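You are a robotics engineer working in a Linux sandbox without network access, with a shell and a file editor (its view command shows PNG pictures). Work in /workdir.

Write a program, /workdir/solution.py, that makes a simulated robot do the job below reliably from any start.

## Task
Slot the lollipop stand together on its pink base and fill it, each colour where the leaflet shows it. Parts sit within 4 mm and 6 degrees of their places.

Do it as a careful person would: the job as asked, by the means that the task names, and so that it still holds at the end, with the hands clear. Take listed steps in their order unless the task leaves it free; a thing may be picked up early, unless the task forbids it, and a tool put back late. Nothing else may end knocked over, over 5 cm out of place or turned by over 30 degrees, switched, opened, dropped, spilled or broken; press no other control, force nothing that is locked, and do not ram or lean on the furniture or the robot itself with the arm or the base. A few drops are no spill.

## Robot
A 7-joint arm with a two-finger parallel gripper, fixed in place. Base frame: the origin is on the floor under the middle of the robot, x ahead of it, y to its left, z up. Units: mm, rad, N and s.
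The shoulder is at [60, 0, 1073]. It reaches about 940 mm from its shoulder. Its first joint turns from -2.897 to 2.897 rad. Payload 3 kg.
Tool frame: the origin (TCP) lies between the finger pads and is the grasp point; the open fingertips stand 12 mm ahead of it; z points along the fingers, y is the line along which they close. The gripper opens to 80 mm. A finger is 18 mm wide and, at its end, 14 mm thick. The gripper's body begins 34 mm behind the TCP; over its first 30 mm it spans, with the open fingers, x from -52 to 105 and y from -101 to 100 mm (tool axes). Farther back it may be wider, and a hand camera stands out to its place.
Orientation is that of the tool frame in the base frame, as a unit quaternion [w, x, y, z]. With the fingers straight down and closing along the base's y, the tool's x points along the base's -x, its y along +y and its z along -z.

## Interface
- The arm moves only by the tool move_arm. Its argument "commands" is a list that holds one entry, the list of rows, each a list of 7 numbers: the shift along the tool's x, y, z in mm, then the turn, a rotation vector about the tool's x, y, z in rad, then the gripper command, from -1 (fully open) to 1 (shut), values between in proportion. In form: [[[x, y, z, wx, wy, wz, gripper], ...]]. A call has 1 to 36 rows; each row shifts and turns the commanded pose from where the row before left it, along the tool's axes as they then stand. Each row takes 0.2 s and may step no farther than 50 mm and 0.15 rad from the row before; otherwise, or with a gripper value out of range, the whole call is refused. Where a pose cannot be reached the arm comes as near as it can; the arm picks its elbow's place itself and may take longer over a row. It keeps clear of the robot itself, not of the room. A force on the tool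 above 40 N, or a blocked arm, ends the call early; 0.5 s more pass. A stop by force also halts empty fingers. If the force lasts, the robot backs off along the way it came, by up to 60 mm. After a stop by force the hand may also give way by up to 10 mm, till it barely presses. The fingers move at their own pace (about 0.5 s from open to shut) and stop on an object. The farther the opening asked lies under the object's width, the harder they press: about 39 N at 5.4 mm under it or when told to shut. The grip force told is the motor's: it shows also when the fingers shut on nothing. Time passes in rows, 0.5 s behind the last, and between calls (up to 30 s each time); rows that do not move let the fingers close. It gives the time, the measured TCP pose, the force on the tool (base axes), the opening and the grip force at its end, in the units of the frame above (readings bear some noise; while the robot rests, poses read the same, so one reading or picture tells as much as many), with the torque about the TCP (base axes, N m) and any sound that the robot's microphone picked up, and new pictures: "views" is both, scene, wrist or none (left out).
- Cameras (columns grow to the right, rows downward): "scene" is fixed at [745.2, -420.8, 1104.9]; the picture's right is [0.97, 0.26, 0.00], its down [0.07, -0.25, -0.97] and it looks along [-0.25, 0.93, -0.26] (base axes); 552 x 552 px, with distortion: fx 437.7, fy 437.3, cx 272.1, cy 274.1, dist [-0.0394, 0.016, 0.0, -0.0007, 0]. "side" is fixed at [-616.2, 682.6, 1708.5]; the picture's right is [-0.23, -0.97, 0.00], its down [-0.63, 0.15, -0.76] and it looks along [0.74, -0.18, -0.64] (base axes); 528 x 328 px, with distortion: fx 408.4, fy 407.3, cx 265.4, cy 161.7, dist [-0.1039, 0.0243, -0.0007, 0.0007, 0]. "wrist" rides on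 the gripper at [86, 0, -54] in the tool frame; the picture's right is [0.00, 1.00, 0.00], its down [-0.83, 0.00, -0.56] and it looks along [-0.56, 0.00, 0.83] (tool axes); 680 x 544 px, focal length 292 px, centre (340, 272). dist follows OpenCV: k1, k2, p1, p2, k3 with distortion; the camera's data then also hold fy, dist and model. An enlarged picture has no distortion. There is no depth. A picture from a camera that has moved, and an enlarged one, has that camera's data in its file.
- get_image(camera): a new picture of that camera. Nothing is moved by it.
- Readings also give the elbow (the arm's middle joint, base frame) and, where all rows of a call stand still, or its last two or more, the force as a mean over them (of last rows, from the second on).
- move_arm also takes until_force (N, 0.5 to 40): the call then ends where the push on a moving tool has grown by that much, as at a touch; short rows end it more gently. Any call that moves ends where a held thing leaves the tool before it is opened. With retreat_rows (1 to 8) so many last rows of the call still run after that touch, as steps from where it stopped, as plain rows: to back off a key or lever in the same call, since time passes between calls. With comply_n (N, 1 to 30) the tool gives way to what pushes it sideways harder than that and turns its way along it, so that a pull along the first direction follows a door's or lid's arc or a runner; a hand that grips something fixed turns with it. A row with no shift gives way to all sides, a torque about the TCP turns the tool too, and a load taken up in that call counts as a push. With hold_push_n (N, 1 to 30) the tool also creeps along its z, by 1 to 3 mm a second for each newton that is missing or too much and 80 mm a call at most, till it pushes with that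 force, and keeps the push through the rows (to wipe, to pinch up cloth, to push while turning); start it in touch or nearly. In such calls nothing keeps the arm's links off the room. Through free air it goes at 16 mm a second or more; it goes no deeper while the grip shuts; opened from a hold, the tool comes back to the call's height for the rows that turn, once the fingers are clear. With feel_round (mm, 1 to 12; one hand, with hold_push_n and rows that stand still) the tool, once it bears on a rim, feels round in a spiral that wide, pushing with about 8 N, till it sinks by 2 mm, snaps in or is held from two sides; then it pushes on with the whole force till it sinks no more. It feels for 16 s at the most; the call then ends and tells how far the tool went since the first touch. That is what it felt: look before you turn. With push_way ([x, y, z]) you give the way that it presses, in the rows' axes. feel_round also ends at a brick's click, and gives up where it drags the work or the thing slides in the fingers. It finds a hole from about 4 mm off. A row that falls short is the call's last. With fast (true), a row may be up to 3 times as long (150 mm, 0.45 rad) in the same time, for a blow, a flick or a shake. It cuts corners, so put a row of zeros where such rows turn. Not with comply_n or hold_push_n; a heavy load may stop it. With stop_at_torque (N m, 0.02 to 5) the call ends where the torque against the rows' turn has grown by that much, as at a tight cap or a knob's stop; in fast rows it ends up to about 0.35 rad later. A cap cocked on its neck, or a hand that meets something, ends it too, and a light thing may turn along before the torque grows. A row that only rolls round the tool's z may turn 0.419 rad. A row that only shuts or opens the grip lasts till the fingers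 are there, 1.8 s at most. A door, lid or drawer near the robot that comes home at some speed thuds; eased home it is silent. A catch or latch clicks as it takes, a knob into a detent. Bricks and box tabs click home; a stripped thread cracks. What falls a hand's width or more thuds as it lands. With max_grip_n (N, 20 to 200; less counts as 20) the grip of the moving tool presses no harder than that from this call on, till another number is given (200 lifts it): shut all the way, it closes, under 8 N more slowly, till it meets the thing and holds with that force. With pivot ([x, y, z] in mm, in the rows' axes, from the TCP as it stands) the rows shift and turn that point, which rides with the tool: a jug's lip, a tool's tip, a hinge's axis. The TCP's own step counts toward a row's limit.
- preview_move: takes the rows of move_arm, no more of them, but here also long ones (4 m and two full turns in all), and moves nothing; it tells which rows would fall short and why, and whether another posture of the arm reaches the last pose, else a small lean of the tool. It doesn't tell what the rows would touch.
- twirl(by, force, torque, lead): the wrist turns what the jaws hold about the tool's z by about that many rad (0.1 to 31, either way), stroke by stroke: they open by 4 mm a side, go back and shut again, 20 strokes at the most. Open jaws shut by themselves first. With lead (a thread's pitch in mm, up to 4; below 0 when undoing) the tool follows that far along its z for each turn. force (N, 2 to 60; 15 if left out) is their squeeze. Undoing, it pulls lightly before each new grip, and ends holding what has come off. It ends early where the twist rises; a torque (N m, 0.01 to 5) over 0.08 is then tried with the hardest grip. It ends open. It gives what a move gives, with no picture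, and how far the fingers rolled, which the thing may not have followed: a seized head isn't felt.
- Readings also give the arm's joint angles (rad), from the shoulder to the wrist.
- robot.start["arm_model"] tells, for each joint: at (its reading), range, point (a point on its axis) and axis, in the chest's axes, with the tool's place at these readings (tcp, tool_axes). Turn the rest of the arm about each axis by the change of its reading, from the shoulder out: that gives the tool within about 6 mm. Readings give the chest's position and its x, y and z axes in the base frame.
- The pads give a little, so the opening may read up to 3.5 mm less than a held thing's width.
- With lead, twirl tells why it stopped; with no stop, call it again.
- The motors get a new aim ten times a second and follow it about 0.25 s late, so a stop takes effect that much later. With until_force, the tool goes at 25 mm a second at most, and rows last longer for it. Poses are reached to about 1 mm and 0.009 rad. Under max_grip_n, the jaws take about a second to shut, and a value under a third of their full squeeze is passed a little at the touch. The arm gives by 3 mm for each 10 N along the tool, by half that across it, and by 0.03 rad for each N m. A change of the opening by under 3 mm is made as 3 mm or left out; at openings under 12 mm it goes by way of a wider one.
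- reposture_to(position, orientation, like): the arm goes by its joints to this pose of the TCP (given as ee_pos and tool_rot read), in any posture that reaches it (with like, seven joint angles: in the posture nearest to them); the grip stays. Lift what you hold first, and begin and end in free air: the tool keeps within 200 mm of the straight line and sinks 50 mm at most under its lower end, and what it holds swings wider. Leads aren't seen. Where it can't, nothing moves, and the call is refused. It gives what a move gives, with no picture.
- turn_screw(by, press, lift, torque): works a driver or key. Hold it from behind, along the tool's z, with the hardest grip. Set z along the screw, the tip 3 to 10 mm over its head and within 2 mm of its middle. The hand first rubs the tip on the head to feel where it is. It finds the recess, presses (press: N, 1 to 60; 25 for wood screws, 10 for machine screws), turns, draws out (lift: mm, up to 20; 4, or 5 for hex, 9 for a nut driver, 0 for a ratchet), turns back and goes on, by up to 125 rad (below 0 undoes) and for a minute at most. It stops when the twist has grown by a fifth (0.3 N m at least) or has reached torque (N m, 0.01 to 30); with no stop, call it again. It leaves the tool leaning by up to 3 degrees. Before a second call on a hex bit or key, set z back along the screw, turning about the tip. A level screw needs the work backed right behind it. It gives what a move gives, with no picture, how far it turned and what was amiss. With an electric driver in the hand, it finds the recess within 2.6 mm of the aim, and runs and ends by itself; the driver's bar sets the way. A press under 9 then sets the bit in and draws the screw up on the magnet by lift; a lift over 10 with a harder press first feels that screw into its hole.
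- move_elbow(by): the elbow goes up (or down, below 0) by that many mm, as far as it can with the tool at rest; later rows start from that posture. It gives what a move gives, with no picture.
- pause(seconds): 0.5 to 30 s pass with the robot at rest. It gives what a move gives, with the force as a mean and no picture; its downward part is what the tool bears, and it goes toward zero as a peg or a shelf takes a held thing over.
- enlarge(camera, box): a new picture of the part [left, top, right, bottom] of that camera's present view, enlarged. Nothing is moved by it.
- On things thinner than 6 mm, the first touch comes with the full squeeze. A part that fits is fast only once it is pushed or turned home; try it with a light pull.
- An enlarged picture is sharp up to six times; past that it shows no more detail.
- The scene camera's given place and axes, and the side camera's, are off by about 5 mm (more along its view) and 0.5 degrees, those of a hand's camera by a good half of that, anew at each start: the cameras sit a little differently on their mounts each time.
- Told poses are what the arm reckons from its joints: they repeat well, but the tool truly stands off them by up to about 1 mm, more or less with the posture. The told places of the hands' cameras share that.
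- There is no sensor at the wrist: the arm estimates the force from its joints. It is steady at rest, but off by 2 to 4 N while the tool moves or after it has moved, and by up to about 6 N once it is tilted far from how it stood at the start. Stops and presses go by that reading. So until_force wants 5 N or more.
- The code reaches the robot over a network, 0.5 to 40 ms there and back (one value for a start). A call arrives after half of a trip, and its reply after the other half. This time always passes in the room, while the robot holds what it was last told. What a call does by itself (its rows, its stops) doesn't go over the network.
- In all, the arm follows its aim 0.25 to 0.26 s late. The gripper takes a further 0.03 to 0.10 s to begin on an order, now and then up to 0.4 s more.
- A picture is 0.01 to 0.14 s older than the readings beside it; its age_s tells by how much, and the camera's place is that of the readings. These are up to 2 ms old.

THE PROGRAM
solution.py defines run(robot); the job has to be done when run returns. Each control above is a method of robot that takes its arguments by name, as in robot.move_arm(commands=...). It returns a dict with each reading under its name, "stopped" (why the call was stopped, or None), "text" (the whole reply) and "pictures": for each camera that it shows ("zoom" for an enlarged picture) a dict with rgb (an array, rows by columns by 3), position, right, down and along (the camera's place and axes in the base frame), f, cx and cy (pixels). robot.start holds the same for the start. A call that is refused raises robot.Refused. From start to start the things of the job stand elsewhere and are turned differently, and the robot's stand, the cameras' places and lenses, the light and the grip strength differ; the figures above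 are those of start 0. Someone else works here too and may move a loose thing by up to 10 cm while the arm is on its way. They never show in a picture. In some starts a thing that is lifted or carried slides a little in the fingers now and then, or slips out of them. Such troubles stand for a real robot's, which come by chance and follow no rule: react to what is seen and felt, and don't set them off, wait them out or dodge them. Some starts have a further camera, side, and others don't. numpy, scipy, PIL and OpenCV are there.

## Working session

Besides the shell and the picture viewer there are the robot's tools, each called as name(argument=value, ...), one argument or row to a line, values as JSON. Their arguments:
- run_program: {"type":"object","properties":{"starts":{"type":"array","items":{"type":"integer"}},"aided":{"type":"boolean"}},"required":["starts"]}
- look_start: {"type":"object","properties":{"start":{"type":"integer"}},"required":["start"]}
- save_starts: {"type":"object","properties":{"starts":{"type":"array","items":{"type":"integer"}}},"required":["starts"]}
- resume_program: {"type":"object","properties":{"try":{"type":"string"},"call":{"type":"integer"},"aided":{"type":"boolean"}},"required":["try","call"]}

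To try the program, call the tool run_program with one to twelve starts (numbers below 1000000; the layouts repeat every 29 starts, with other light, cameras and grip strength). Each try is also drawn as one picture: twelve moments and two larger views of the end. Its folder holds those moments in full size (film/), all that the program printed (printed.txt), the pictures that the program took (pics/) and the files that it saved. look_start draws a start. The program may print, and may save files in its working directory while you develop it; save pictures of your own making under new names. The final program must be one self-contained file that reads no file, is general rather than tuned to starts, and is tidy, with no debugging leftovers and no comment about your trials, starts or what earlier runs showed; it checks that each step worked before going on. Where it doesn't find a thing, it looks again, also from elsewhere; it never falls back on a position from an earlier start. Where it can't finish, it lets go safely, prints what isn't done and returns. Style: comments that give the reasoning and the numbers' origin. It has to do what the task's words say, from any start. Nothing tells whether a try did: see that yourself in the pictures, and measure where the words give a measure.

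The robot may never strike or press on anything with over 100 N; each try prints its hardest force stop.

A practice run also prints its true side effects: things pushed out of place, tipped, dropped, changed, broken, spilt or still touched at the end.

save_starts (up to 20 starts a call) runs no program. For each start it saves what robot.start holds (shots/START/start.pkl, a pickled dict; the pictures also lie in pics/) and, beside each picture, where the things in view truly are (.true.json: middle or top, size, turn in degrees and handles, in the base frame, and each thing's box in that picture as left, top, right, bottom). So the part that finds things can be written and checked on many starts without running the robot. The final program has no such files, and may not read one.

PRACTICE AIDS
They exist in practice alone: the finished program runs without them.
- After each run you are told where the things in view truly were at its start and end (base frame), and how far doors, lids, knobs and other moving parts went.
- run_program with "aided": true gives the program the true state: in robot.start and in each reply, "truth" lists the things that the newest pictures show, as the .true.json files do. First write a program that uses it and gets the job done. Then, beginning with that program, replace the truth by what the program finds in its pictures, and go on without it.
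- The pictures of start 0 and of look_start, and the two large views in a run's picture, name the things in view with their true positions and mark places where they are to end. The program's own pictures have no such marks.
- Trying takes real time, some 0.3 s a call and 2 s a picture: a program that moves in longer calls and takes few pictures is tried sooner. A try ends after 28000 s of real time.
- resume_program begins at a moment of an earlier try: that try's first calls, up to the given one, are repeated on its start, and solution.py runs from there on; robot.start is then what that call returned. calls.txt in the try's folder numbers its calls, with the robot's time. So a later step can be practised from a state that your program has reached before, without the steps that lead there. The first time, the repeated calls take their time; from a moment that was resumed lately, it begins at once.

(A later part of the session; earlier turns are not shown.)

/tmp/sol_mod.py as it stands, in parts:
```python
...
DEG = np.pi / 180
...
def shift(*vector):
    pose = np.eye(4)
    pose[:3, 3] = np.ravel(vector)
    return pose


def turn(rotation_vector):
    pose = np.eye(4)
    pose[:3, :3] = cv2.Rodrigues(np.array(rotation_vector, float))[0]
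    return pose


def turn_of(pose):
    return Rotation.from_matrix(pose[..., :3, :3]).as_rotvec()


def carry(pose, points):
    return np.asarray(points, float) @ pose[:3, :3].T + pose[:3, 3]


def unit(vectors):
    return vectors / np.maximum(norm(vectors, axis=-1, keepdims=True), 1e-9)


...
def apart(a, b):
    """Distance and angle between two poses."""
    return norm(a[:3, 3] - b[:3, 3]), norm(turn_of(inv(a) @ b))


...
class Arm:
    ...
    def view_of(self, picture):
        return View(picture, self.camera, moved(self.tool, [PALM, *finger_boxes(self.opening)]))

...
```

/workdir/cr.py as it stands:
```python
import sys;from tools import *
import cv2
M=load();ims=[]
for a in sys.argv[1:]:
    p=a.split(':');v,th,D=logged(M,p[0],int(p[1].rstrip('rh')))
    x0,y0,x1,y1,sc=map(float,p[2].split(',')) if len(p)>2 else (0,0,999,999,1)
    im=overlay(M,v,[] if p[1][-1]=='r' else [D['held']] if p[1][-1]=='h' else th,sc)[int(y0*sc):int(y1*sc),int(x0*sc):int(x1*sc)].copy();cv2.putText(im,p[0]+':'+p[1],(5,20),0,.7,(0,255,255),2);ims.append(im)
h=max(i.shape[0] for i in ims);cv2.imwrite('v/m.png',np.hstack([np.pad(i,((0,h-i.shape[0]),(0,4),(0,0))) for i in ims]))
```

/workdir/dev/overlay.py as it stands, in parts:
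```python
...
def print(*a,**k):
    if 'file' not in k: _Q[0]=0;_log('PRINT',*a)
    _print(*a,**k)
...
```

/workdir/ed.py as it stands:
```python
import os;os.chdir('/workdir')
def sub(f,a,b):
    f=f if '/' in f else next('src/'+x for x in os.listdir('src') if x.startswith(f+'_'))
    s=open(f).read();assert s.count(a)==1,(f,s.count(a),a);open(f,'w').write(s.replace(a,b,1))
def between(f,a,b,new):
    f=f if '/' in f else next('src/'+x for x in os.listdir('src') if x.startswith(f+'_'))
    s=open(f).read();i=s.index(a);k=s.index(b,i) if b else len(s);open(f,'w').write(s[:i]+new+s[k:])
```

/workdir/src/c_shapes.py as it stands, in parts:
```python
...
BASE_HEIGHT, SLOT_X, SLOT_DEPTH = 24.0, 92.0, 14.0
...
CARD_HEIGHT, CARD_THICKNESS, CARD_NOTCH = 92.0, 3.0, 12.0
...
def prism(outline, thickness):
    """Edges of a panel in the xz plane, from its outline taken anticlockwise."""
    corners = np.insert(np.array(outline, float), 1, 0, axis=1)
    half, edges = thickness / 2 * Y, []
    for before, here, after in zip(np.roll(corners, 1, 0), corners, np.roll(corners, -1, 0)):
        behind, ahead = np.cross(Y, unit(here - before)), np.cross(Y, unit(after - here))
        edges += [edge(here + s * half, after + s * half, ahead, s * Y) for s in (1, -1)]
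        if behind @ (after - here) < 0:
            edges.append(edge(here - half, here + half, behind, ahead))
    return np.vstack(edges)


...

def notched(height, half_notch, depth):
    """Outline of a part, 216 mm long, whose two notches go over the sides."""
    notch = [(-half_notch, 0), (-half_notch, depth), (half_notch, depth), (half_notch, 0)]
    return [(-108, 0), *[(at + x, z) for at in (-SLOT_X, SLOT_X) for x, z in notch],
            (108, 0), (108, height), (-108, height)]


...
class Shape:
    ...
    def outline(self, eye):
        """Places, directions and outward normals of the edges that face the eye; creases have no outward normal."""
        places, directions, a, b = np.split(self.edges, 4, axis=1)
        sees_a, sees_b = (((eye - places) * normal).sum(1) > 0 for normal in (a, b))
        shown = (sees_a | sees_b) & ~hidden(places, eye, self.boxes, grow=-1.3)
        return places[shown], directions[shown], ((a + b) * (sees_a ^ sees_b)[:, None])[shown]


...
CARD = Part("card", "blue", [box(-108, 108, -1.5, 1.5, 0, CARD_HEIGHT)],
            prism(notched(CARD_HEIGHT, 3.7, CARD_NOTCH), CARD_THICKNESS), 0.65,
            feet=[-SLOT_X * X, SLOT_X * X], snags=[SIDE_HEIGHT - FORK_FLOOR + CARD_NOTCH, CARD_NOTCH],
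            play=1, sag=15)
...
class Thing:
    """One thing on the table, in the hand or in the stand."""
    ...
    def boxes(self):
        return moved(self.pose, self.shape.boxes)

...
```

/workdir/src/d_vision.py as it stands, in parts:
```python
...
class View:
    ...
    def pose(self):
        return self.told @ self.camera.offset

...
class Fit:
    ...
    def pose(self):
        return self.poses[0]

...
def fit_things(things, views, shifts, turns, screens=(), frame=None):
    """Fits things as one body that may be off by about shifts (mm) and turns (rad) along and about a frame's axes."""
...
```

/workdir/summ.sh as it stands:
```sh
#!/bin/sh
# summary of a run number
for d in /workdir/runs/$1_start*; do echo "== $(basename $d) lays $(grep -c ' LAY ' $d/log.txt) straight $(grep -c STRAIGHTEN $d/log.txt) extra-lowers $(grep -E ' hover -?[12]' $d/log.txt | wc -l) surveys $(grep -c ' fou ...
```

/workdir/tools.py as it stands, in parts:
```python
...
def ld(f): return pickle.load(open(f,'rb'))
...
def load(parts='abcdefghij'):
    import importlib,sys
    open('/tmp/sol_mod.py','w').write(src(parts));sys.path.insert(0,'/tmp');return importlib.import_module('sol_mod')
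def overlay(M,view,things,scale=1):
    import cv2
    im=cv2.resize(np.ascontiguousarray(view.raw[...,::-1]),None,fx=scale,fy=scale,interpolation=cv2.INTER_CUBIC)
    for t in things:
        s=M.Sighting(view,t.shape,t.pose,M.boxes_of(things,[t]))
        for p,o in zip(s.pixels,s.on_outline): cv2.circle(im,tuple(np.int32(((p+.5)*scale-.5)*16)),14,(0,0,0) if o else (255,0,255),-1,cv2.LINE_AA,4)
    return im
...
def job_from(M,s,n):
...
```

```bash
cd /workdir; ./summ.sh 027; echo; grep -n -B6 -A3 "  ! " runs/027_start21/log.txt | grep -v TOUCH | grep -B6 -A3 "  ! " | cut -c1-200; echo; grep -A22 "TAKE card" runs/027_start22/log.txt | head -24 | cut -c1-220; echo; grep -m1 -B4 "no clear" runs/027_start1/log.txt | cut -c1-170;  grep -m1 -B4 -A3 "no clear" runs/027_start25/log.txt | cut -c1-170
```

```text
== 027_start1 lays 1 straight 1 extra-lowers 0 surveys 6  [ste 0, ste 0, dri 0, dri 0, hea 0, red 5, yel 5, gre 7, red 5, yel 5,]
== 027_start15 lays 3 straight 1 extra-lowers 0 surveys 1  [ste 0, ste 0, dri 0, dri 0, hea 0, red 6, yel 5, gre 5, gre 5, red 5, yel 7,]
== 027_start18 lays 1 straight 1 extra-lowers 0 surveys 1  [ste 0, ste 0, dri 0, dri 0, hea 0, red 5, yel 5, gre 5, gre 5, red 5, yel 5,]
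== 027_start2 lays 2 straight 1 extra-lowers 1 surveys 3  [ste 0, ste 0, dri 0, dri 0, hea 0, red 5, yel 5, gre 5, gre 5, red 5, yel 5,]
== 027_start21 lays 3 straight 0 extra-lowers 0 surveys 1  [ste 0, ste 0, dri 0, dri 0, hea 0, red 5, yel 5, gre 6, gre 4, red 5, yel 5,]
== 027_start22 lays 14 straight 1 extra-lowers 0 surveys 69  [ste 0, ste 0, dri 0, dri 0,]
== 027_start23 lays 3 straight 0 extra-lowers 0 surveys 1  [ste 0, ste 0, dri 0, dri 0, hea 0, red 5, yel 5, gre 5, gre 5, red 5, yel 5,]
== 027_start24 lays 1 straight 1 extra-lowers 0 surveys 1  [ste 0, ste 0, dri 0, dri 0, hea 0, red 5, yel 5, gre 5, gre 5, red 5, yel 7,]
== 027_start25 lays 3 straight 0 extra-lowers 0 surveys 2  [ste 0, ste 0, dri 0, dri 0, hea 0, red 5, yel 5, gre 5, gre 4, red 5, yel 5,]
== 027_start26 lays 1 straight 1 extra-lowers 0 surveys 1  [ste 0, ste 0, dri 0, dri 0, hea 0, red 5, yel 6, gre 5, gre 7, red 5, yel 5,]
== 027_start27 lays 4 straight 0 extra-lowers 0 surveys 2  [ste 0, ste 0, dri 0, dri 0, hea 0, red 5, yel 5, gre 5, gre 5, red 5, yel 5,]
== 027_start6 lays 2 straight 0 extra-lowers 0 surveys 4  [ste 0, ste 0, dri 0, dri 0, hea 0, red 6, yel 5, gre 6, gre 5, red 5, yel 5,]

85-  271 c172 RELEASE [-0.3  0.8 -0.2]
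86-  276 c176     stand v [51] share 0.99 n 743 d [-1.   0.9  0.2] l[ 0.   0.3 -0. ]t0 r[ 0.5 -0.  -0. ]t0 f[0.6 0.3 0. ]t0
87-  276 c176     fit rail 1 v [51] sup 1.00 col 1.00 n 241 d [-0. -0.  0.] [ 0.  0. -0.] err [-0.3 -0.3  1.3] 0
88-  276 c176 TAKE rail [220.3 509.  740.9] cost 0.7 gap 44 rise 45 z [  0.   0. -10.] cpu 44
89-  288 c183     fit rail 1 v [52] sup 0.97 col 0.97 n 241 d [0.5 0.5 0.2] [-0.  -0.   0.1] err [ 0.8 -0.5  1.1] 0
90-  291 c185     fit rail 1 v [53] sup 1.00 col 0.98 n 218 d [-0.2 -0.  -0. ] [ 0.1  0.1 -0. ] err [ 0.6 -0.5  1. ] 0
91:  294 c187    ! move_arm stopped in row 1: the force on the tool passed its limit at 40 N (the readings are from after the stop) {} [-0.5, -5.0, 1.8] 29.6
92-  296 c189     held rail v 54 sup 1.00 first 1.00/1 slid [-0.  0.  5.] [-0.   0.1 -0.8] err [-0.2  0.   0.6] 0 op 29.6
93-  296 c189 SEAT back rail
94-  309 c196     held rail v 55 sup 0.87 first 0.87/1 slid [ 0.4 -0.7 -0.4] [-0.  -0.   0.1] err [-1.2 -0.   1.6] 0 op 29.6

  363 c221 TAKE card [286.5 578.1 745.9] cost 0.5 gap 17 rise 65 z [  0.  -0. -10.] cpu 48
  376 c229     fit card 1 v [58] sup 0.84 col 0.98 n 118 d [ 0.9 -1.1  0.1] [-0.4 -0.1  0. ] err [ 1.3 -2.  -0. ] 0
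  378 c231     fit card 1 v [59] sup 1.00 col 0.99 n 86 d [0.1 0.1 0.2] [-0.4 -0.3 -0. ] err [ 1.4 -1.9  0.2] 0
  384 c235     held card v 60 sup 0.81 first 0.58/38 slid [-13.1   2.3  39.9] [-0.6 58.7 -1.6] err [ 18.6 -25.3 -61. ] 0 op 2.5
  389 c237    ! move_arm stopped in row 2: the force on the tool passed its limit at 44 N (the readings are from after the stop) {} [0.2, -0.2, 0.1] 2.5
  389 c237 RELEASE [ 0.2 -0.2  0.1]
  394 c240 PRINT Trying again: the card has slid in the fingers
  394 c240 LOOK AGAIN
  422 c258     stand v [61, 62, 63] share 0.98 n 4459 d [0.1 0.1 0.1] l[-0.2  0.1 -0. ]t0 r[-0.1  0.  -0. ]t0 f[-0.2  0.2 -0. ]t0 b[-0.1 -0.2 -0. ]t0
  422 c258     fit leafle 1 v [61, 62, 63] sup 1.00 col 1.00 n 162 d [ 0.4 -0.   0.5] [-0.2  0.6  0. ] err
  422 c258     fit panel  1 v [61, 62, 63] sup 0.78 col 0.75 n 514 d [-1.  -0.9 -0.3] [0.1 0.5 0.2] err [-0.3 -0.  -0.8] 0
  422 c258     fit drille 1 v [61, 62, 63] sup 0.93 col 0.88 n 324 d [-0.2 -0.5 -0.5] [-0.2  0.2 -0.4] err
  422 c258     fit card 1 v [61, 62, 63] sup 0.31 col 0.00 n 740 d [-2.7 -0.7 -1. ] [-1.9  1.1  1.5] err [76.4 -7.4 93.8] 110
  422 c258     fit red lo 1 v [61, 62, 63] sup 0.00 col 0.00 n 0 d [0. 0. 0.] [-0. -0. -0.] err [-3.4 -1.3  0.3] 81
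  422 c258     fit red lo 1 v [61, 62, 63] sup 0.89 col 0.95 n 62 d [-0.4 -0.8  1.1] [0.1 0.1 0.5] err [ 0.2 -1.9  1.5] 81
  422 c258     fit yellow 1 v [61, 62, 63] sup 1.00 col 0.92 n 76 d [-1.5 -0.7  0.8] [ 1.   0.3 -0. ] err [-0.3 -1.   1.1] 81
  422 c258     fit yellow 1 v [61, 62, 63] sup 0.87 col 0.99 n 116 d [-0.3 -0.3  0. ] [-0.   0.4  0.1] err [ 0.8 -1.   0.5] 81
  422 c258     fit green  1 v [61, 62, 63] sup 0.89 col 0.98 n 138 d [-0.  -0.1 -0.2] [ 0.8 -0.4  0.1] err [ 0.4 -0.9 -0.1] 81
  422 c258     fit green  1 v [61, 62, 63] sup 0.94 col 0.89 n 65 d [-0.4 -0.   0.6] [-0.  -0.1 -0.5] err [-0.7 -0.7  1. ] 81
  422 c258 found 14 missing ['card'] cpu 51
  444 c270 found 14 missing ['card'] cpu 51
  462 c282 found 14 missing ['card'] cpu 52
  485 c294 found 14 missing ['card'] cpu 52
--

  321 c185 RELEASE [-0.6 -0.4  1. ]
  326 c189     stand v [51] share 0.98 n 769 d [-1.6 -1.1 -0.3] l[-0.3  0.1 -0. ]t0 r[ 0.1 -0.1  0. ]t0 f[0.2 0.5 0. ]t0
  326 c189     fit rail 1 v [51] sup 1.00 col 0.91 n 241 d [0.1 0.  0.1] [ 0.  -0.2 -0.1] err [ 0.5  0.7 -0.6] 0
  326 c189 TAKE rail [273.4 246.2 739.3] cost 1.1 gap 44 rise 45 z [ -0.  -0. -10.] cpu 52
  327 c190 PRINT Trying again: there is no clear way
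  518 c339     fit red lo 1 v [98] sup 0.90 col 0.97 n 72 d [-0.2 -0.1  0.7] [-0.1 -0.3 -0.3] err [ 1.4 -1.1  2.8] 81
  518 c339     fit red lo 1 v [98] sup 0.90 col 0.98 n 72 d [ 0.  -0.   0.5] [-0.  -0.2  0. ] err [ 1.4 -1.1  2.7] 81
  522 c344     held red lo v 100 sup 0.87 first 0.93/2 slid [-0.3  0.9  0.4] [ 0.  -0.4 -0.4] err [ 0.8 -1.8  1.9] 80 op 25.0
  522 c344 SEAT red lollipop in the front rail
  522 c344 PRINT Trying again: there is no clear way
  528 c348     held red lo v 102 sup 0.69 first 0.92/2 slid [ 0.   0.  -0.1] [-0.1 -0.1  0.1] err [ 0.6 -0.   2.5] 81 op 25.0
  533 c350 RELEASE [1.2 0.6 2.3]
  538 c353 LOOK AGAIN
```

```bash
cd /workdir && python3 cr.py 22:60r 22:60h 21:62h; grep "held card" runs/02[5-7]_start*/log.txt | sed 's/runs.//;s/.log.txt: *[0-9]* c[0-9]* *held card//' | awk '$5<0.8 || $7+0<0.7' | cut -c1-150 | head -40
```

```text
025_start10 v 48 sup 0.80 first 0.28/38 slid [ 4.1  0.3 23.9] [-0.1  0.5 -0.1] err [-0.1 -0.   0.9] 2 op 2.1
025_start12 v 47 sup 0.53 first 0.53/38 slid [-1.3  0.3  0.1] [ 0.1 -0.6 -0. ] err [0.3 0.3 0.6] 0 op 2.5
025_start12 v 48 sup 0.74 first 0.74/1 slid [-0.2  0.4  0. ] [ 0.  -0.3 -0. ] err [0.5 0.  1.2] 1 op 2.5
025_start12 v 49 sup 0.79 first 0.79/1 slid [ 0.3 -0.1  0. ] [-0.  -0.3 -0. ] err [-0.3  0.1  1.6] 1 op 2.5
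025_start13 v 55 sup 0.54 first 0.54/38 slid [-1.4  0.5  0.1] [0.2 0.4 0. ] err [ 0.4 -0.4  1.3] 0 op 2.5
025_start14 v 69 sup 0.57 first 0.57/38 slid [-0.2 -0.3  0. ] [ 0.1 -0.4  0.2] err [-0.1 -0.   1.6] 0 op 2.4
025_start14 v 70 sup 0.79 first 0.79/1 slid [ 0.2 -0.4  0. ] [-0.  -0.2 -0. ] err [-0.1  0.6  0.9] 1 op 2.4
025_start15 v 53 sup 0.58 first 0.58/38 slid [-1.5  0.6  0.1] [ 1.1 -0.6 -0. ] err [ 0.1 -0.   2.8] 1 op 2.7
025_start15 v 55 sup 0.79 first 0.79/1 slid [-0.1 -0.1  0. ] [-0.1  0.  -0. ] err [0.2 0.9 3.3] 0 op 2.7
025_start4 v 50 sup 0.77 first 0.09/38 slid [-2.1  1.   7.3] [-0.2  0.7 -0.2] err [-0.7  0.8 -6.7] 0 op 2.6
025_start7 v 71 sup 0.78 first 0.78/1 slid [-0.4  0.7 -0.1] [ 0.1 -0.6  0.2] err [ 0.4 -0.8  2.4] 0 op 2.5
025_start7 v 72 sup 0.78 first 0.59/38 slid [-0.3  0.1  4. ] [-0.3  1.1 -0.1] err [ 0.2  1.2 -2.2] 1 op 2.5
025_start9 v 67 sup 0.60 first 0.17/38 slid [1.7 0.3 7.3] [-1.1  7.3  0.2] err [  5.4  -1.3 -10.7] 1 op 2.6
025_start9 v 68 sup 0.76 first 0.50/38 slid [-1.1  0.1 -1.5] [ 0.1 -8.4  0. ] err [-0.   1.4 -3.5] 8 op 2.6
026_start12 v 71 sup 0.57 first 0.57/38 slid [-0.7  0.2  0.1] [ 0.1 -0.6  0.2] err [0.6 0.7 0.5] 0 op 2.5
026_start12 v 72 sup 0.79 first 0.79/1 slid [-0.3  0.7  0. ] [ 0.  -0.2  0.1] err [1.2 0.4 0.8] 1 op 2.5
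026_start12 v 73 sup 0.78 first 0.78/1 slid [ 0.1 -0.2  0. ] [-0.  -0.1 -0. ] err [0.1 0.3 0.5] 1 op 2.5
026_start15 v 58 sup 0.58 first 0.58/38 slid [-1.9  0.6  0.1] [ 0.4  0.1 -0. ] err [ 0.3 -0.6  0.5] 1 op 2.7
026_start17 v 63 sup 0.74 first 0.74/1 slid [-0.2 -0.4 -0.1] [0.1 0.6 0.1] err [-0.2 -0.2 -1.2] 0 op 2.5
026_start19 v 66 sup 0.78 first 0.78/1 slid [-0.7  0.9  0. ] [ 0.5  1.  -0.3] err [-1.3 -1.3 -1. ] 0 op 2.5
027_start1 v 64 sup 0.75 first 0.75/1 slid [-1.1  0.   0. ] [ 0.2 -0.3  0.2] err [ 0.6  0.3 -0.9] 0 op 2.5
027_start15 v 60 sup 0.57 first 0.57/38 slid [-1.7 -0.   0.1] [ 0.1  0.3 -0.2] err [ 0.1 -0.1  1. ] 0 op 2.7
027_start18 v 48 sup 0.76 first 0.76/1 slid [ 0.1 -0.2 -0.1] [-0.6  0.4  0. ] err [-0.  -0.2 -0.2] 1 op 2.3
027_start18 v 49 sup 0.79 first 0.79/1 slid [-0.1  0.1 -0. ] [-0.1 -0.2  0.1] err [ 0.2  0.4 -0.5] 1 op 2.3
027_start2 v 55 sup 0.79 first 0.79/1 slid [-0.   0.8 -0.1] [-0.8 -1.   0.1] err [ 1.2 -1.   2.1] 1 op 2.6
027_start21 v 61 sup 0.58 first 0.58/38 slid [-0.5  0.2  0. ] [-0.5 -0.1 -0.2] err [ 0.2 -0.9  1.5] 1 op 2.7
027_start22 v 60 sup 0.81 first 0.58/38 slid [-13.1   2.3  39.9] [-0.6 58.7 -1.6] err [ 18.6 -25.3 -61. ] 0 op 2.5
027_start23 v 59 sup 0.59 first 0.59/38 slid [ 0.4 -0.1  0. ] [-0.1 -0.7 -0. ] err [-0.5 -0.1  2.6] 0 op 2.6
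027_start24 v 48 sup 0.61 first 0.61/38 slid [ 0.3  0.4 -0. ] [ 0.1 -0.4  0.5] err [ 2.  -2.3  0.7] 0 op 2.7
027_start24 v 51 sup 0.63 first 0.63/38 slid [-0.1 -0.2  0. ] [ 0.  -0.1 -0. ] err [-0.8  1.   0.7] 0 op 2.7
027_start25 v 59 sup 0.79 first 0.79/1 slid [-1.  -0.8  0. ] [-0.9  1.   0.1] err [ 1.   0.4 -0.4] 1 op 2.4
027_start26 v 46 sup 0.77 first 0.77/1 slid [-0.8  0.7  0. ] [-0.2 -0.3  0.2] err [-1.1 -1.1  0.2] 0 op 2.5
027_start27 v 60 sup 0.78 first 0.78/1 slid [-1.  -0.3  0.1] [-0.2  0.6  0.1] err [-0.2 -0.  -1.2] 0 op 2.4
027_start6 v 64 sup 0.78 first 0.78/1 slid [-0.4 -0.6 -0. ] [ 0.  -1.3 -0. ] err [ 0.7 -0.2  1. ] 0 op 2.6
```

View /workdir/v/m.png

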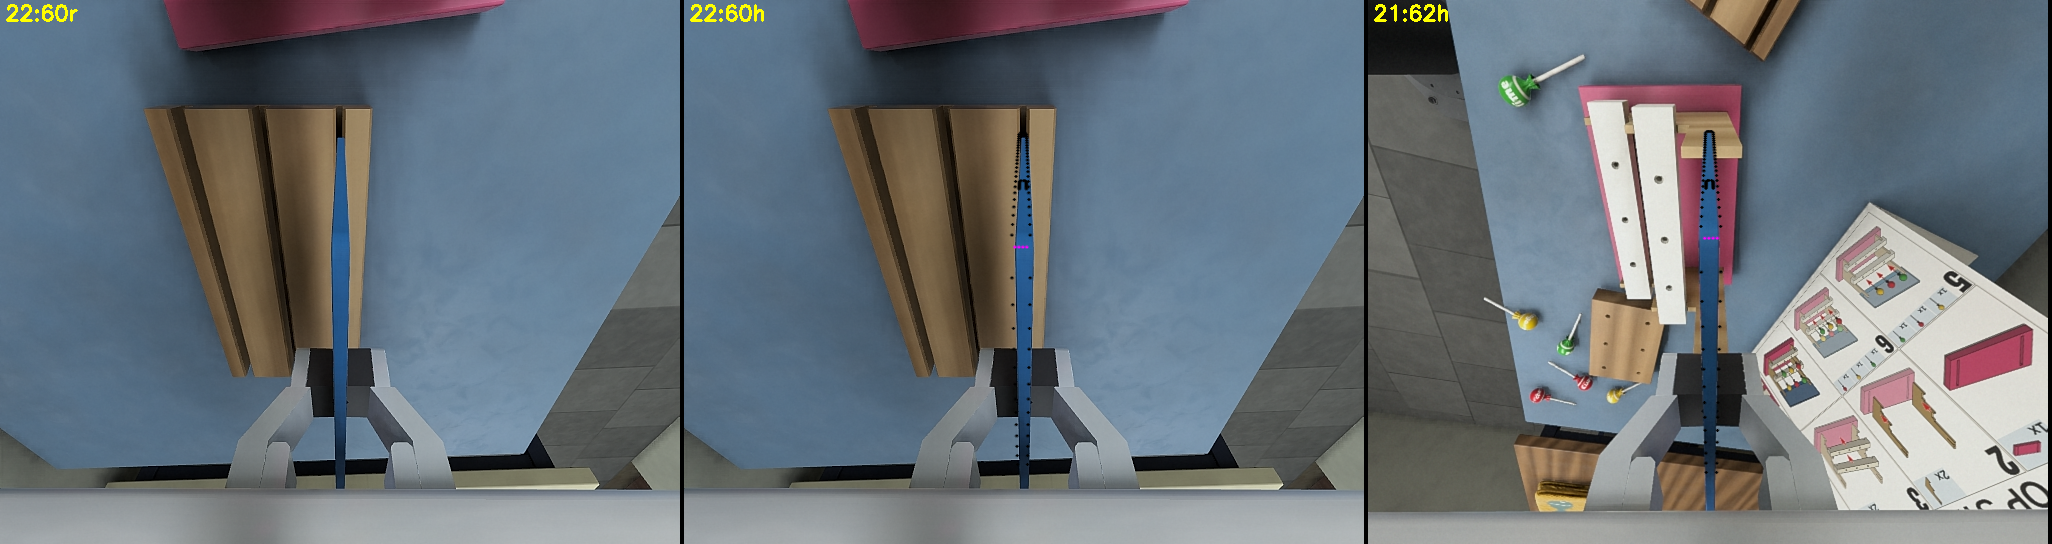

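```bash
cd /workdir && for d in 025_start10 025_start9 025_start4; do grep "held card" runs/$d/log.txt | cut -c1-140| head -3; done; cat > solution.py <<'E'
import pickle
def run(robot):
    r=robot.get_image(camera="wrist");o=[r]
    for b in ([250,100,430,280],[250,260,430,440],[160,100,520,460],[280,100,400,220],[280,200,400,320],[280,300,400,420]):
        o.append(robot.enlarge(camera="wrist",box=b))
    print([(x['pictures']['zoom']['rgb'].shape,round(x['pictures']['zoom']['f'])) for x in o[1:]])
    pickle.dump(o,open('o.pkl','wb'))
E
```

```text
  292 c183     held card v 48 sup 0.80 first 0.28/38 slid [ 4.1  0.3 23.9] [-0.1  0.5 -0.1] err [-0.1 -0.   0.9] 2 op 2.1
  298 c186     held card v 49 sup 0.86 first 0.86/1 slid [ 0.2  0.2 -0. ] [-0.5  0.1  0.2] err [0.7 0.7 0.5] 1 op 2.1
  300 c188     held card v 50 sup 0.87 first 0.87/1 slid [ 0.1  0.1 -0. ] [-0.1 -0.  -0.1] err [0.4 0.8 1.2] 0 op 2.1
  396 c238     held card v 67 sup 0.60 first 0.17/38 slid [1.7 0.3 7.3] [-1.1  7.3  0.2] err [  5.4  -1.3 -10.7] 1 op 2.6
  405 c243     held card v 68 sup 0.76 first 0.50/38 slid [-1.1  0.1 -1.5] [ 0.1 -8.4  0. ] err [-0.   1.4 -3.5] 8 op 2.6
  408 c245     held card v 69 sup 0.88 first 0.88/1 slid [-0.3  0.1 -0. ] [-0.1  0.1  0. ] err [-0.4  0.5 -3.6] 0 op 2.6
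  257 c172     held card v 50 sup 0.77 first 0.09/38 slid [-2.1  1.   7.3] [-0.2  0.7 -0.2] err [-0.7  0.8 -6.7] 0 op 2.6
  264 c175     held card v 51 sup 0.90 first 0.90/1 slid [-0.   0.1 -0. ] [ 0.1 -0.2  0. ] err [-0.2  1.5 -6.8] 2 op 2.6
  265 c177     held card v 52 sup 0.90 first 0.90/1 slid [-0.   0.5 -0. ] [ 0.1 -0.   0. ] err [-0.4  0.9 -6.7] 2 op 2.6
```

resume_program(
  try="027_start22",
  call=235,
  aided=true,
)

```text
start 22: the program ran to its end; ended at 384 s after 7 calls; force stops 0; side effects: lolly header is still touched; picture: runs/028_start22/film.png
truly, at the start (base frame, mm): stand base middle [470.0, 387.0, 752.0], turned -43.0 degrees; stepped side middle [292.0, 638.0, 833.0], turned -49.0 degrees; stepped side middle [378.0, 607.0, 833.0], turned 131.0 degrees; drilled rail middle [176.0, 516.0, 751.0], turned 119.0 degrees; drilled rail middle [338.0, 276.0, 751.0], turned 147.0 degrees; header card middle [286.0, 579.0, 792.0], turned -49.0 degrees; red lollipop middle [735.0, 88.0, 748.0], turned -30.0 degrees; yellow lollipop middle [610.0, 52.0, 748.0], turned 91.0 degrees; green lollipop middle [477.0, 163.0, 748.0], turned -28.0 degrees; green lollipop middle [701.0, 129.0, 748.0], turned -33.0 degrees; red lollipop middle [740.0, 193.0, 749.0], turned 135.0 degrees; yellow lollipop middle [662.0, 286.0, 748.0], turned -122.0 degrees; panel holder middle [319.0, 608.0, 753.0], turned -49.0 degrees
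truly, at the end (base frame, mm): stand base middle [470.0, 387.0, 752.0], turned -43.0 degrees; stepped side middle [403.0, 450.0, 837.0], turned 47.0 degrees; stepped side middle [538.0, 325.0, 837.0], turned 47.0 degrees; drilled rail middle [474.0, 392.0, 841.0], turned -43.0 degrees; drilled rail middle [442.0, 357.0, 796.0], turned -43.0 degrees; header card middle [285.0, 578.0, 857.0], turned -49.0 degrees; red lollipop middle [735.0, 88.0, 748.0], turned -30.0 degrees; yellow lollipop middle [610.0, 52.0, 748.0], turned 91.0 degrees; green lollipop middle [477.0, 163.0, 748.0], turned -28.0 degrees; green lollipop middle [701.0, 129.0, 748.0], turned -33.0 degrees; red lollipop middle [742.0, -55.0, 749.0], turned -87.0 degrees; yellow lollipop middle [681.0, 324.0, 748.0], turned 13.0 degrees; panel holder middle [318.0, 607.0, 753.0], turned -49.0 degrees
[((544, 680, 3), 882), ((544, 680, 3), 882), ((544, 680, 3), 441), ((544, 680, 3), 1322), ((544, 680, 3), 1322), ((544, 680, 3), 1322)]
```

resume_program(
  try="025_start9",
  call=238,
  aided=true,
)

```text
start 9: the program ran to its end; ended at 396 s after 7 calls; force stops 0; side effects: lolly header is still touched; picture: runs/029_start9/film.png
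truly, at the start (base frame, mm): stand base middle [508.0, 601.0, 752.0], turned 52.0 degrees; stepped side middle [215.0, 724.0, 833.0], turned -13.0 degrees; stepped side middle [303.0, 749.0, 833.0], turned 167.0 degrees; drilled rail middle [146.0, 552.0, 751.0], turned 154.0 degrees; drilled rail middle [419.0, 414.0, 751.0], turned -25.0 degrees; header card middle [244.0, 672.0, 792.0], turned -13.0 degrees; red lollipop middle [714.0, 289.0, 748.0], turned -160.0 degrees; yellow lollipop middle [805.0, 173.0, 748.0], turned -124.0 degrees; green lollipop middle [483.0, 236.0, 748.0], turned 40.0 degrees; green lollipop middle [553.0, 428.0, 748.0], turned 28.0 degrees; red lollipop middle [620.0, 354.0, 748.0], turned 68.0 degrees; yellow lollipop middle [604.0, 99.0, 748.0], turned -80.0 degrees; panel holder middle [254.0, 715.0, 753.0], turned -13.0 degrees
truly, at the end (base frame, mm): stand base middle [508.0, 601.0, 752.0], turned 52.0 degrees; stepped side middle [451.0, 529.0, 837.0], turned 142.0 degrees; stepped side middle [565.0, 673.0, 837.0], turned 142.0 degrees; drilled rail middle [541.0, 575.0, 796.0], turned 51.0 degrees; drilled rail middle [503.0, 605.0, 841.0], turned 51.0 degrees; header card middle [245.0, 672.0, 841.0], turned -13.0 degrees; red lollipop middle [722.0, 86.0, 748.0], turned -24.0 degrees; yellow lollipop middle [805.0, 173.0, 748.0], turned -124.0 degrees; green lollipop middle [483.0, 236.0, 748.0], turned 40.0 degrees; green lollipop middle [758.0, 35.0, 748.0], turned -13.0 degrees; red lollipop middle [365.0, 342.0, 748.0], turned 68.0 degrees; yellow lollipop middle [604.0, 99.0, 748.0], turned -80.0 degrees; panel holder middle [254.0, 715.0, 753.0], turned -13.0 degrees
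[((544, 680, 3), 882), ((544, 680, 3), 882), ((544, 680, 3), 441), ((544, 680, 3), 1322), ((544, 680, 3), 1322), ((544, 680, 3), 1322)]
```

resume_program(
  try="025_start4",
  call=172,
  aided=true,
)

```text
start 4: the program ran to its end; ended at 257 s after 7 calls; force stops 0; side effects: lolly header is still touched; picture: runs/030_start4/film.png
truly, at the start (base frame, mm): stand base middle [399.0, 555.0, 752.0], turned -47.0 degrees; stepped side middle [171.0, 763.0, 833.0], turned -45.0 degrees; stepped side middle [259.0, 738.0, 833.0], turned 135.0 degrees; drilled rail middle [41.0, 733.0, 751.0], turned 145.0 degrees; drilled rail middle [193.0, 548.0, 751.0], turned 148.0 degrees; header card middle [169.0, 703.0, 792.0], turned -45.0 degrees; red lollipop middle [604.0, 455.0, 748.0], turned -160.0 degrees; yellow lollipop middle [612.0, 326.0, 793.0], turned -19.0 degrees; green lollipop middle [266.0, 405.0, 749.0], turned -38.0 degrees; green lollipop middle [615.0, 208.0, 748.0], turned 110.0 degrees; red lollipop middle [593.0, 204.0, 749.0], turned 34.0 degrees; yellow lollipop middle [335.0, 345.0, 748.0], turned -100.0 degrees; drilled block middle [544.0, 341.0, 754.0], turned -36.0 degrees
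truly, at the end (base frame, mm): stand base middle [399.0, 555.0, 752.0], turned -47.0 degrees; stepped side middle [336.0, 622.0, 837.0], turned 43.0 degrees; stepped side middle [462.0, 488.0, 837.0], turned 43.0 degrees; drilled rail middle [404.0, 559.0, 841.0], turned 133.0 degrees; drilled rail middle [368.0, 527.0, 796.0], turned 133.0 degrees; header card middle [169.0, 703.0, 841.0], turned -45.0 degrees; red lollipop middle [414.0, 260.0, 748.0], turned -116.0 degrees; yellow lollipop middle [612.0, 326.0, 793.0], turned -19.0 degrees; green lollipop middle [281.0, 396.0, 749.0], turned -180.0 degrees; green lollipop middle [615.0, 208.0, 748.0], turned 110.0 degrees; red lollipop middle [593.0, 204.0, 749.0], turned 34.0 degrees; yellow lollipop middle [335.0, 345.0, 748.0], turned -100.0 degrees; panel holder middle [199.0, 734.0, 753.0], turned -45.0 degrees
[((544, 680, 3), 882), ((544, 680, 3), 882), ((544, 680, 3), 441), ((544, 680, 3), 1322), ((544, 680, 3), 1322), ((544, 680, 3), 1322)]
```

resume_program(
  try="025_start10",
  call=183,
  aided=true,
)

```text
start 10: the program ran to its end; ended at 293 s after 7 calls; force stops 0; side effects: lolly header is still touched; picture: runs/031_start10/film.png
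truly, at the start (base frame, mm): stand base middle [452.0, 605.0, 752.0], turned 46.0 degrees; stepped side middle [122.0, 717.0, 833.0], turned -48.0 degrees; stepped side middle [208.0, 687.0, 833.0], turned 132.0 degrees; drilled rail middle [-13.0, 645.0, 751.0], turned 148.0 degrees; drilled rail middle [279.0, 384.0, 751.0], turned -13.0 degrees; header card middle [116.0, 658.0, 792.0], turned -48.0 degrees; red lollipop middle [601.0, 108.0, 748.0], turned 117.0 degrees; yellow lollipop middle [457.0, 371.0, 748.0], turned -71.0 degrees; green lollipop middle [634.0, 324.0, 748.0], turned -179.0 degrees; green lollipop middle [459.0, 412.0, 748.0], turned -42.0 degrees; red lollipop middle [744.0, 222.0, 748.0], turned -175.0 degrees; yellow lollipop middle [410.0, 199.0, 748.0], turned -100.0 degrees; drilled block middle [536.0, 273.0, 754.0], turned -51.0 degrees
truly, at the end (base frame, mm): stand base middle [452.0, 605.0, 752.0], turned 46.0 degrees; stepped side middle [387.0, 540.0, 837.0], turned 136.0 degrees; stepped side middle [516.0, 671.0, 837.0], turned 136.0 degrees; drilled rail middle [447.0, 610.0, 841.0], turned -134.0 degrees; drilled rail middle [481.0, 576.0, 796.0], turned -134.0 degrees; header card middle [119.0, 654.0, 807.0], turned -48.0 degrees; red lollipop middle [601.0, 108.0, 748.0], turned 117.0 degrees; yellow lollipop middle [457.0, 371.0, 748.0], turned -71.0 degrees; green lollipop middle [634.0, 324.0, 748.0], turned -179.0 degrees; green lollipop middle [459.0, 412.0, 748.0], turned -42.0 degrees; red lollipop middle [710.0, 269.0, 748.0], turned 4.0 degrees; yellow lollipop middle [410.0, 199.0, 748.0], turned -100.0 degrees; panel holder middle [148.0, 687.0, 753.0], turned -48.0 degrees
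[((544, 680, 3), 882), ((544, 680, 3), 882), ((544, 680, 3), 441), ((544, 680, 3), 1322), ((544, 680, 3), 1322), ((544, 680, 3), 1322)]
```

```bash
cd /workdir && python3 - <<'E'
from tools import *
import cv2
ims=[]
for d in ('028_start22','029_start9','030_start4','031_start10'):
    o=ld(f'runs/{d}/o.pkl')
    ims.append(np.vstack([o[k]['pictures']['zoom']['rgb'][:,230:450,::-1] for k in (1,2)]))
    t=[x for x in o[0]['truth'] if 'card' in x['name']][0];print(o[0]['ee_pos'],o[0]['tool_rot'],t['centre'],t['tilt'],t['yaw'],t['size'])
cv2.imwrite('v/m.png',np.hstack(ims))
E
```

```text
Traceback (most recent call last):
  File "<stdin>", line 7, in <module>
KeyError: 'ee_pos'
```

View /workdir/v/m.png

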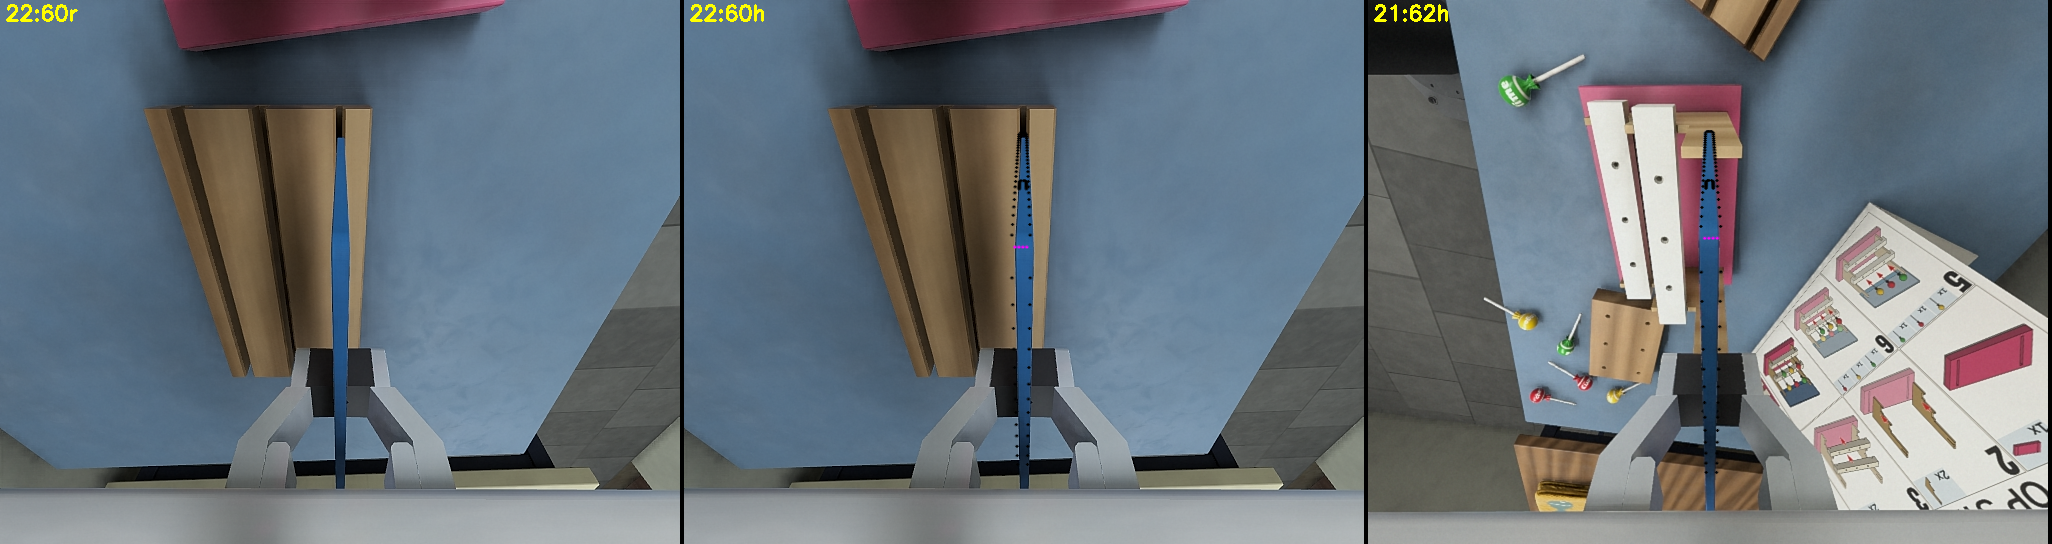

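```bash
cd /workdir && python3 - <<'E'
from tools import *
import cv2
ims=[]
for d in ('028_start22','029_start9','030_start4','031_start10'):
    o=ld(f'runs/{d}/o.pkl')
    ims.append(np.vstack([o[k]['pictures']['zoom']['rgb'][:,230:450,::-1] for k in (1,2)]))
    t=[x for x in o[0]['truth'] if 'card' in x['name']][0];print(t['centre'],t['tilt'],t['yaw'],t['size'])
cv2.imwrite('v/m.png',np.hstack(ims))
E
```

```text
[285.0, 578.0, 857.0] 0 -49.0 [216.0, 3.0, 92.0]
[245.0, 672.0, 841.0] 1 -13.0 [216.0, 3.0, 92.0]
[169.0, 703.0, 841.0] 0 -45.0 [216.0, 3.0, 92.0]
[119.0, 654.0, 807.0] 2 -48.0 [216.0, 3.0, 92.0]
```

View /workdir/v/m.png

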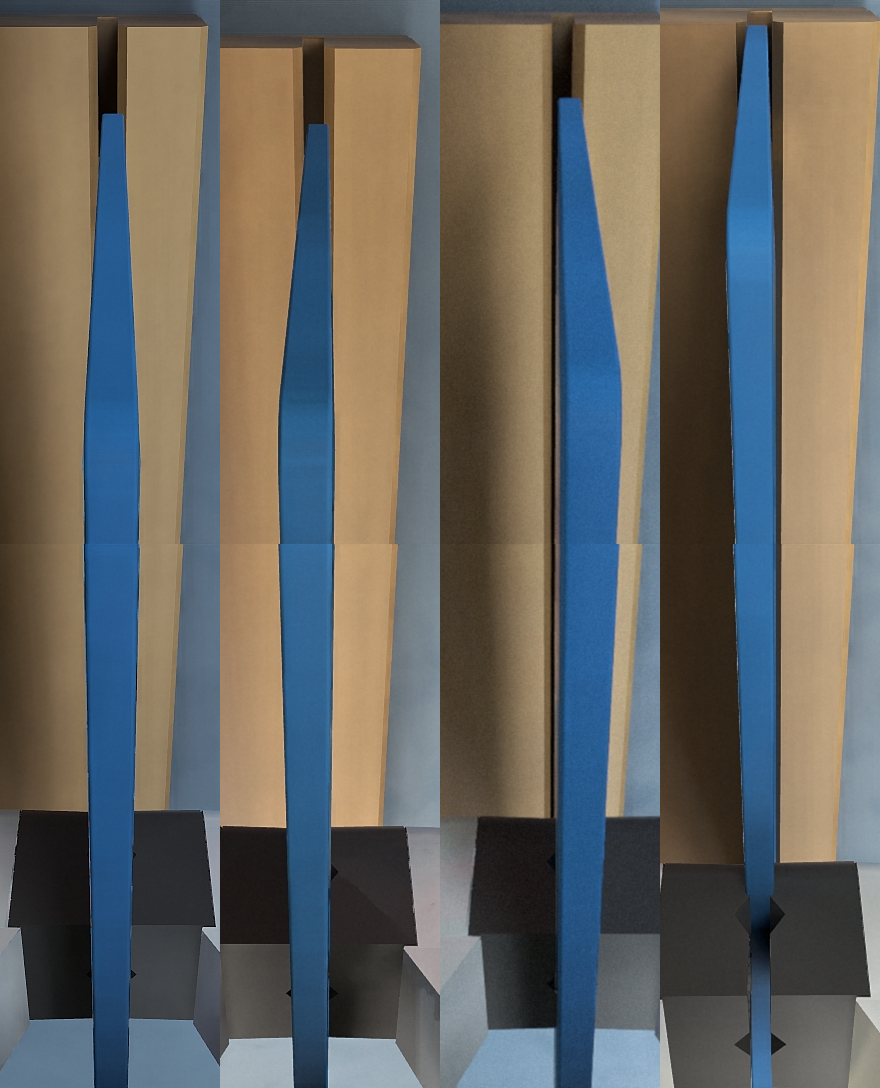

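```bash
cd /workdir && python3 - <<'E'
from ed import *
sub('c','''        sees_a, sees_b = (((eye - places) * normal).sum(1) > 0 for normal in (a, b))''',
'''        sees_a, sees_b = ((unit(eye - places) * normal).sum(1) > 0.04 for normal in (a, b))  # more than a grazing view''')
sub('c',"        if behind @ (after - here) < 0:\n","        if behind @ unit(after - here) < -0.4:  # a convex corner, and not a step of a rounding\n")
sub('c','''def notched(height, half_notch, depth):
    """Outline of a part, 216 mm long, whose two notches go over the sides."""
    notch = [(-half_notch, 0), (-half_notch, depth), (half_notch, depth), (half_notch, 0)]
    return [(-108, 0), *[(at + x, z) for at in (-SLOT_X, SLOT_X) for x, z in notch],
            (108, 0), (108, height), (-108, height)]
''','''def notched(height, half_notch, depth, rounding=0):
    """Outline of a part, 216 mm long, whose two notches go over the sides."""
    notch = [(-half_notch, 0), (-half_notch, depth), (half_notch, depth), (half_notch, 0)]
    corner = [(108 - rounding * (1 - np.cos(angle)), height - rounding * (1 - np.sin(angle)))
              for angle in np.linspace(0, np.pi / 2, 5 if rounding else 1)]
    return [(-108, 0), *[(at + x, z) for at in (-SLOT_X, SLOT_X) for x, z in notch], (108, 0),
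            *corner, *[(-x, z) for x, z in corner[::-1]]]
''')
sub('c',"notched(CARD_HEIGHT, 3.7, CARD_NOTCH)","notched(CARD_HEIGHT, 3.7, CARD_NOTCH, 4)")
E
cat > /tmp/c.py <<'E'
import sys;sys.path.insert(0,'/workdir')
from tools import *
np.set_printoptions(precision=1,suppress=True,linewidth=200)
M=load();from sol_mod import *
ims=[]
for d,s,n in (('028_start22','027_start22',60),('029_start9','025_start9',67),('030_start4','025_start4',50),('031_start10','025_start10',48)):
    j,v,D=job_from(M,s,n);o=ld(f'/workdir/runs/{d}/o.pkl');tr=[x for x in o[0]['truth'] if 'card' in x['name']][0]
    V=[j.arm.view_of(o[k]['pictures']['zoom']) for k in (1,2)];tool=j.arm.tool
    def F(p,dd,V=V): return fit_things([Thing(CARD,p)],V,(2*dd,1,2*dd),np.array([.01,.03,.01])*dd,[],tool)
    def show(f,t): print(s,t,'sup %.2f share %.2f close %.2f col %.2f n %d'%(f.support,f.share,f.closeness,f.colour,f.samples),carry(f.pose,[0,0,46])-tr['centre'],turn_of(inv(tool)@f.pose@inv(j.hold))/DEG)
    f=F(j.held.pose,1,[v]);show(f,'plain')
    f=F(j.held.pose,1);show(f,'first')
    G=[tool@shift(0,0,sl)@turn(p*DEG*Y)@j.hold for sl in range(0,41,8) for p in (-60,-30,-10,0,10,30,60)]
    R=sorted((F(F(F(g,3,[v]).pose,1,[v]).pose,1) for g in G),key=lambda f:-f.share)
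    last=None;k=0
    for r in R:
        if last is None or apart(last.pose,r.pose)[0]>2: show(r,'  alt');last=r;k+=1
        if k>2:break
    ims.append(np.vstack([overlay(M,x,[Thing(CARD,R[0].pose)])[:,280:400] for x in V]))
cv2.imwrite('/workdir/v/m.png',np.hstack(ims))
E
python3 /tmp/c.py
```

```text
027_start22 plain sup 0.62 share 0.84 close 0.76 col 1.00 n 117 [ 1.  -0.7  1. ] [-0.2 -0.7  0. ]
027_start22 first sup 0.58 share 0.84 close 0.71 col 1.00 n 116 [ 1.1 -0.5  0.6] [-0.2 -0.8  0. ]
027_start22   alt sup 0.58 share 0.84 close 0.71 col 1.00 n 116 [ 1.1 -0.5  0.7] [-0.2 -0.8  0. ]
027_start22   alt sup 0.02 share 0.74 close 0.51 col 1.00 n 46 [-3.8  5.2 25.4] [  0.  -23.7  -0. ]
027_start22   alt sup 0.02 share 0.70 close 0.51 col 1.00 n 54 [-2.5  6.5 26.9] [  2.  -23.2   0.5]
025_start9 plain sup 0.29 share 0.88 close 0.68 col 0.91 n 120 [ 2.2 -0.3  0.6] [-1.   0.7  0.2]
025_start9 first sup 0.62 share 0.85 close 0.68 col 0.99 n 111 [0.7 0.6 5. ] [-0.7 -1.4  0.3]
025_start9   alt sup 0.66 share 0.86 close 0.64 col 1.00 n 112 [0.3 0.6 3.5] [-0.8 -1.2  0.3]
025_start9   alt sup 0.01 share 0.83 close 0.63 col 1.00 n 52 [-6.4  2.  28.9] [ -1.2 -17.6   0.1]
025_start9   alt sup 0.02 share 0.80 close 0.53 col 0.84 n 46 [-6.3  3.  28.1] [  0.1 -24.1   0.3]
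025_start4 plain sup 0.76 share 0.92 close 0.72 col 0.99 n 112 [ 0.4  0.7 -1.7] [-0.1  0.1  0.1]
025_start4 first sup 0.64 share 0.94 close 0.68 col 0.89 n 103 [ 1.6 -0.3  4.8] [-0.3 -1.2  0. ]
025_start4   alt sup 0.67 share 0.96 close 0.69 col 0.88 n 103 [ 1.6 -0.2  4.8] [-0.3 -1.2  0.1]
025_start4   alt sup 0.15 share 0.73 close 0.61 col 0.99 n 106 [ 0.4 -0.9 -1.6] [-0.4 -2.  -0.6]
025_start4   alt sup 0.03 share 0.70 close 0.56 col 0.98 n 106 [  0.3  -0.4 -15.1] [-0.4 -1.9 -0.4]
025_start10 plain sup 0.29 share 0.69 close 0.53 col 0.95 n 130 [-0.3  0.1 20. ] [-0.3  3.9 -0.1]
025_start10 first sup 0.02 share 0.50 close 0.42 col 1.00 n 118 [-0.3  1.5 23.1] [-0.1  1.5  0.4]
025_start10   alt sup 0.55 share 0.83 close 0.64 col 0.98 n 112 [-0.3  0.   3.5] [ 0.1  0.9 -0.1]
025_start10   alt sup 0.01 share 0.78 close 0.55 col 0.98 n 60 [-5.2  4.8 22.7] [ -0.3 -11.2  -0.3]
025_start10   alt sup 0.01 share 0.78 close 0.56 col 0.96 n 58 [-6.8  5.5 32. ] [ -0.5 -16.1  -0.6]
```

```bash
cd /workdir && python3 - <<'E'
from ed import *
sub('c','''        sees_a, sees_b = ((unit(eye - places) * normal).sum(1) > 0.04 for normal in (a, b))  # more than a grazing view''','''        sees_a, sees_b = (((eye - places) * normal).sum(1) > 0 for normal in (a, b))''')
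sub('c',"self.boxes, grow=-1.3)","self.boxes, grow=-0.11 * self.boxes[0][1].min())")
E
sed -i 's/if k>2:break/if k>1:break/' /tmp/c.py; python3 /tmp/c.py
```

```text
027_start22 plain sup 1.00 share 1.00 close 0.91 col 1.00 n 98 [ 1.  -0.7  1. ] [-0.2 -0.7  0. ]
027_start22 first sup 1.00 share 1.00 close 0.84 col 1.00 n 98 [ 1.1 -0.5  0.6] [-0.2 -0.8  0. ]
027_start22   alt sup 1.00 share 1.00 close 0.84 col 1.00 n 98 [ 1.1 -0.5  0.6] [-0.2 -0.8  0. ]
027_start22   alt sup 0.02 share 0.81 close 0.61 col 0.95 n 104 [ 2.  -2.  -4.6] [-0.1  2.1 -0.1]
025_start9 plain sup 0.96 share 0.99 close 0.80 col 0.95 n 100 [0.6 0.2 3.8] [-0.8 -1.5  0.2]
025_start9 first sup 0.93 share 0.99 close 0.81 col 0.98 n 92 [0.7 0.6 5. ] [-0.7 -1.4  0.3]
025_start9   alt sup 0.95 share 0.98 close 0.75 col 1.00 n 94 [0.3 0.6 3.5] [-0.8 -1.1  0.3]
025_start9   alt sup 0.49 share 0.87 close 0.48 col 0.78 n 179 [ 15.2  -5.  -48.7] [-1.2 35.6 -0. ]
025_start4 plain sup 0.12 share 0.91 close 0.60 col 1.00 n 156 [-0.8  1.4  0.7] [-0.3 -1.6 -0. ]
025_start4 first sup 0.54 share 0.82 close 0.50 col 0.97 n 147 [ 0.   0.5 -2.6] [-0.1 -0.1 -0.1]
025_start4   alt sup 0.50 share 0.88 close 0.51 col 0.98 n 152 [-0.3  0.1 -3. ] [-0.1 -0.2 -0.4]
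025_start4   alt sup 0.24 share 0.86 close 0.30 col 0.21 n 174 [ 37.4 -36.5 -51.7] [-0.6 67.1 -0.1]
025_start10 plain sup 0.07 share 0.66 close 0.56 col 0.95 n 106 [-0.6  1.2 23.8] [0.1 2.  0.2]
025_start10 first sup 0.02 share 0.59 close 0.49 col 1.00 n 100 [-0.3  1.5 23.3] [-0.1  1.4  0.4]
025_start10   alt sup 0.81 share 0.98 close 0.73 col 0.96 n 96 [-0.3 -0.   3.4] [ 0.   0.8 -0.1]
025_start10   alt sup 0.01 share 0.89 close 0.66 col 0.94 n 124 [ 21.8 -25.3   1.7] [-0.7 60.3 -0.4]
```

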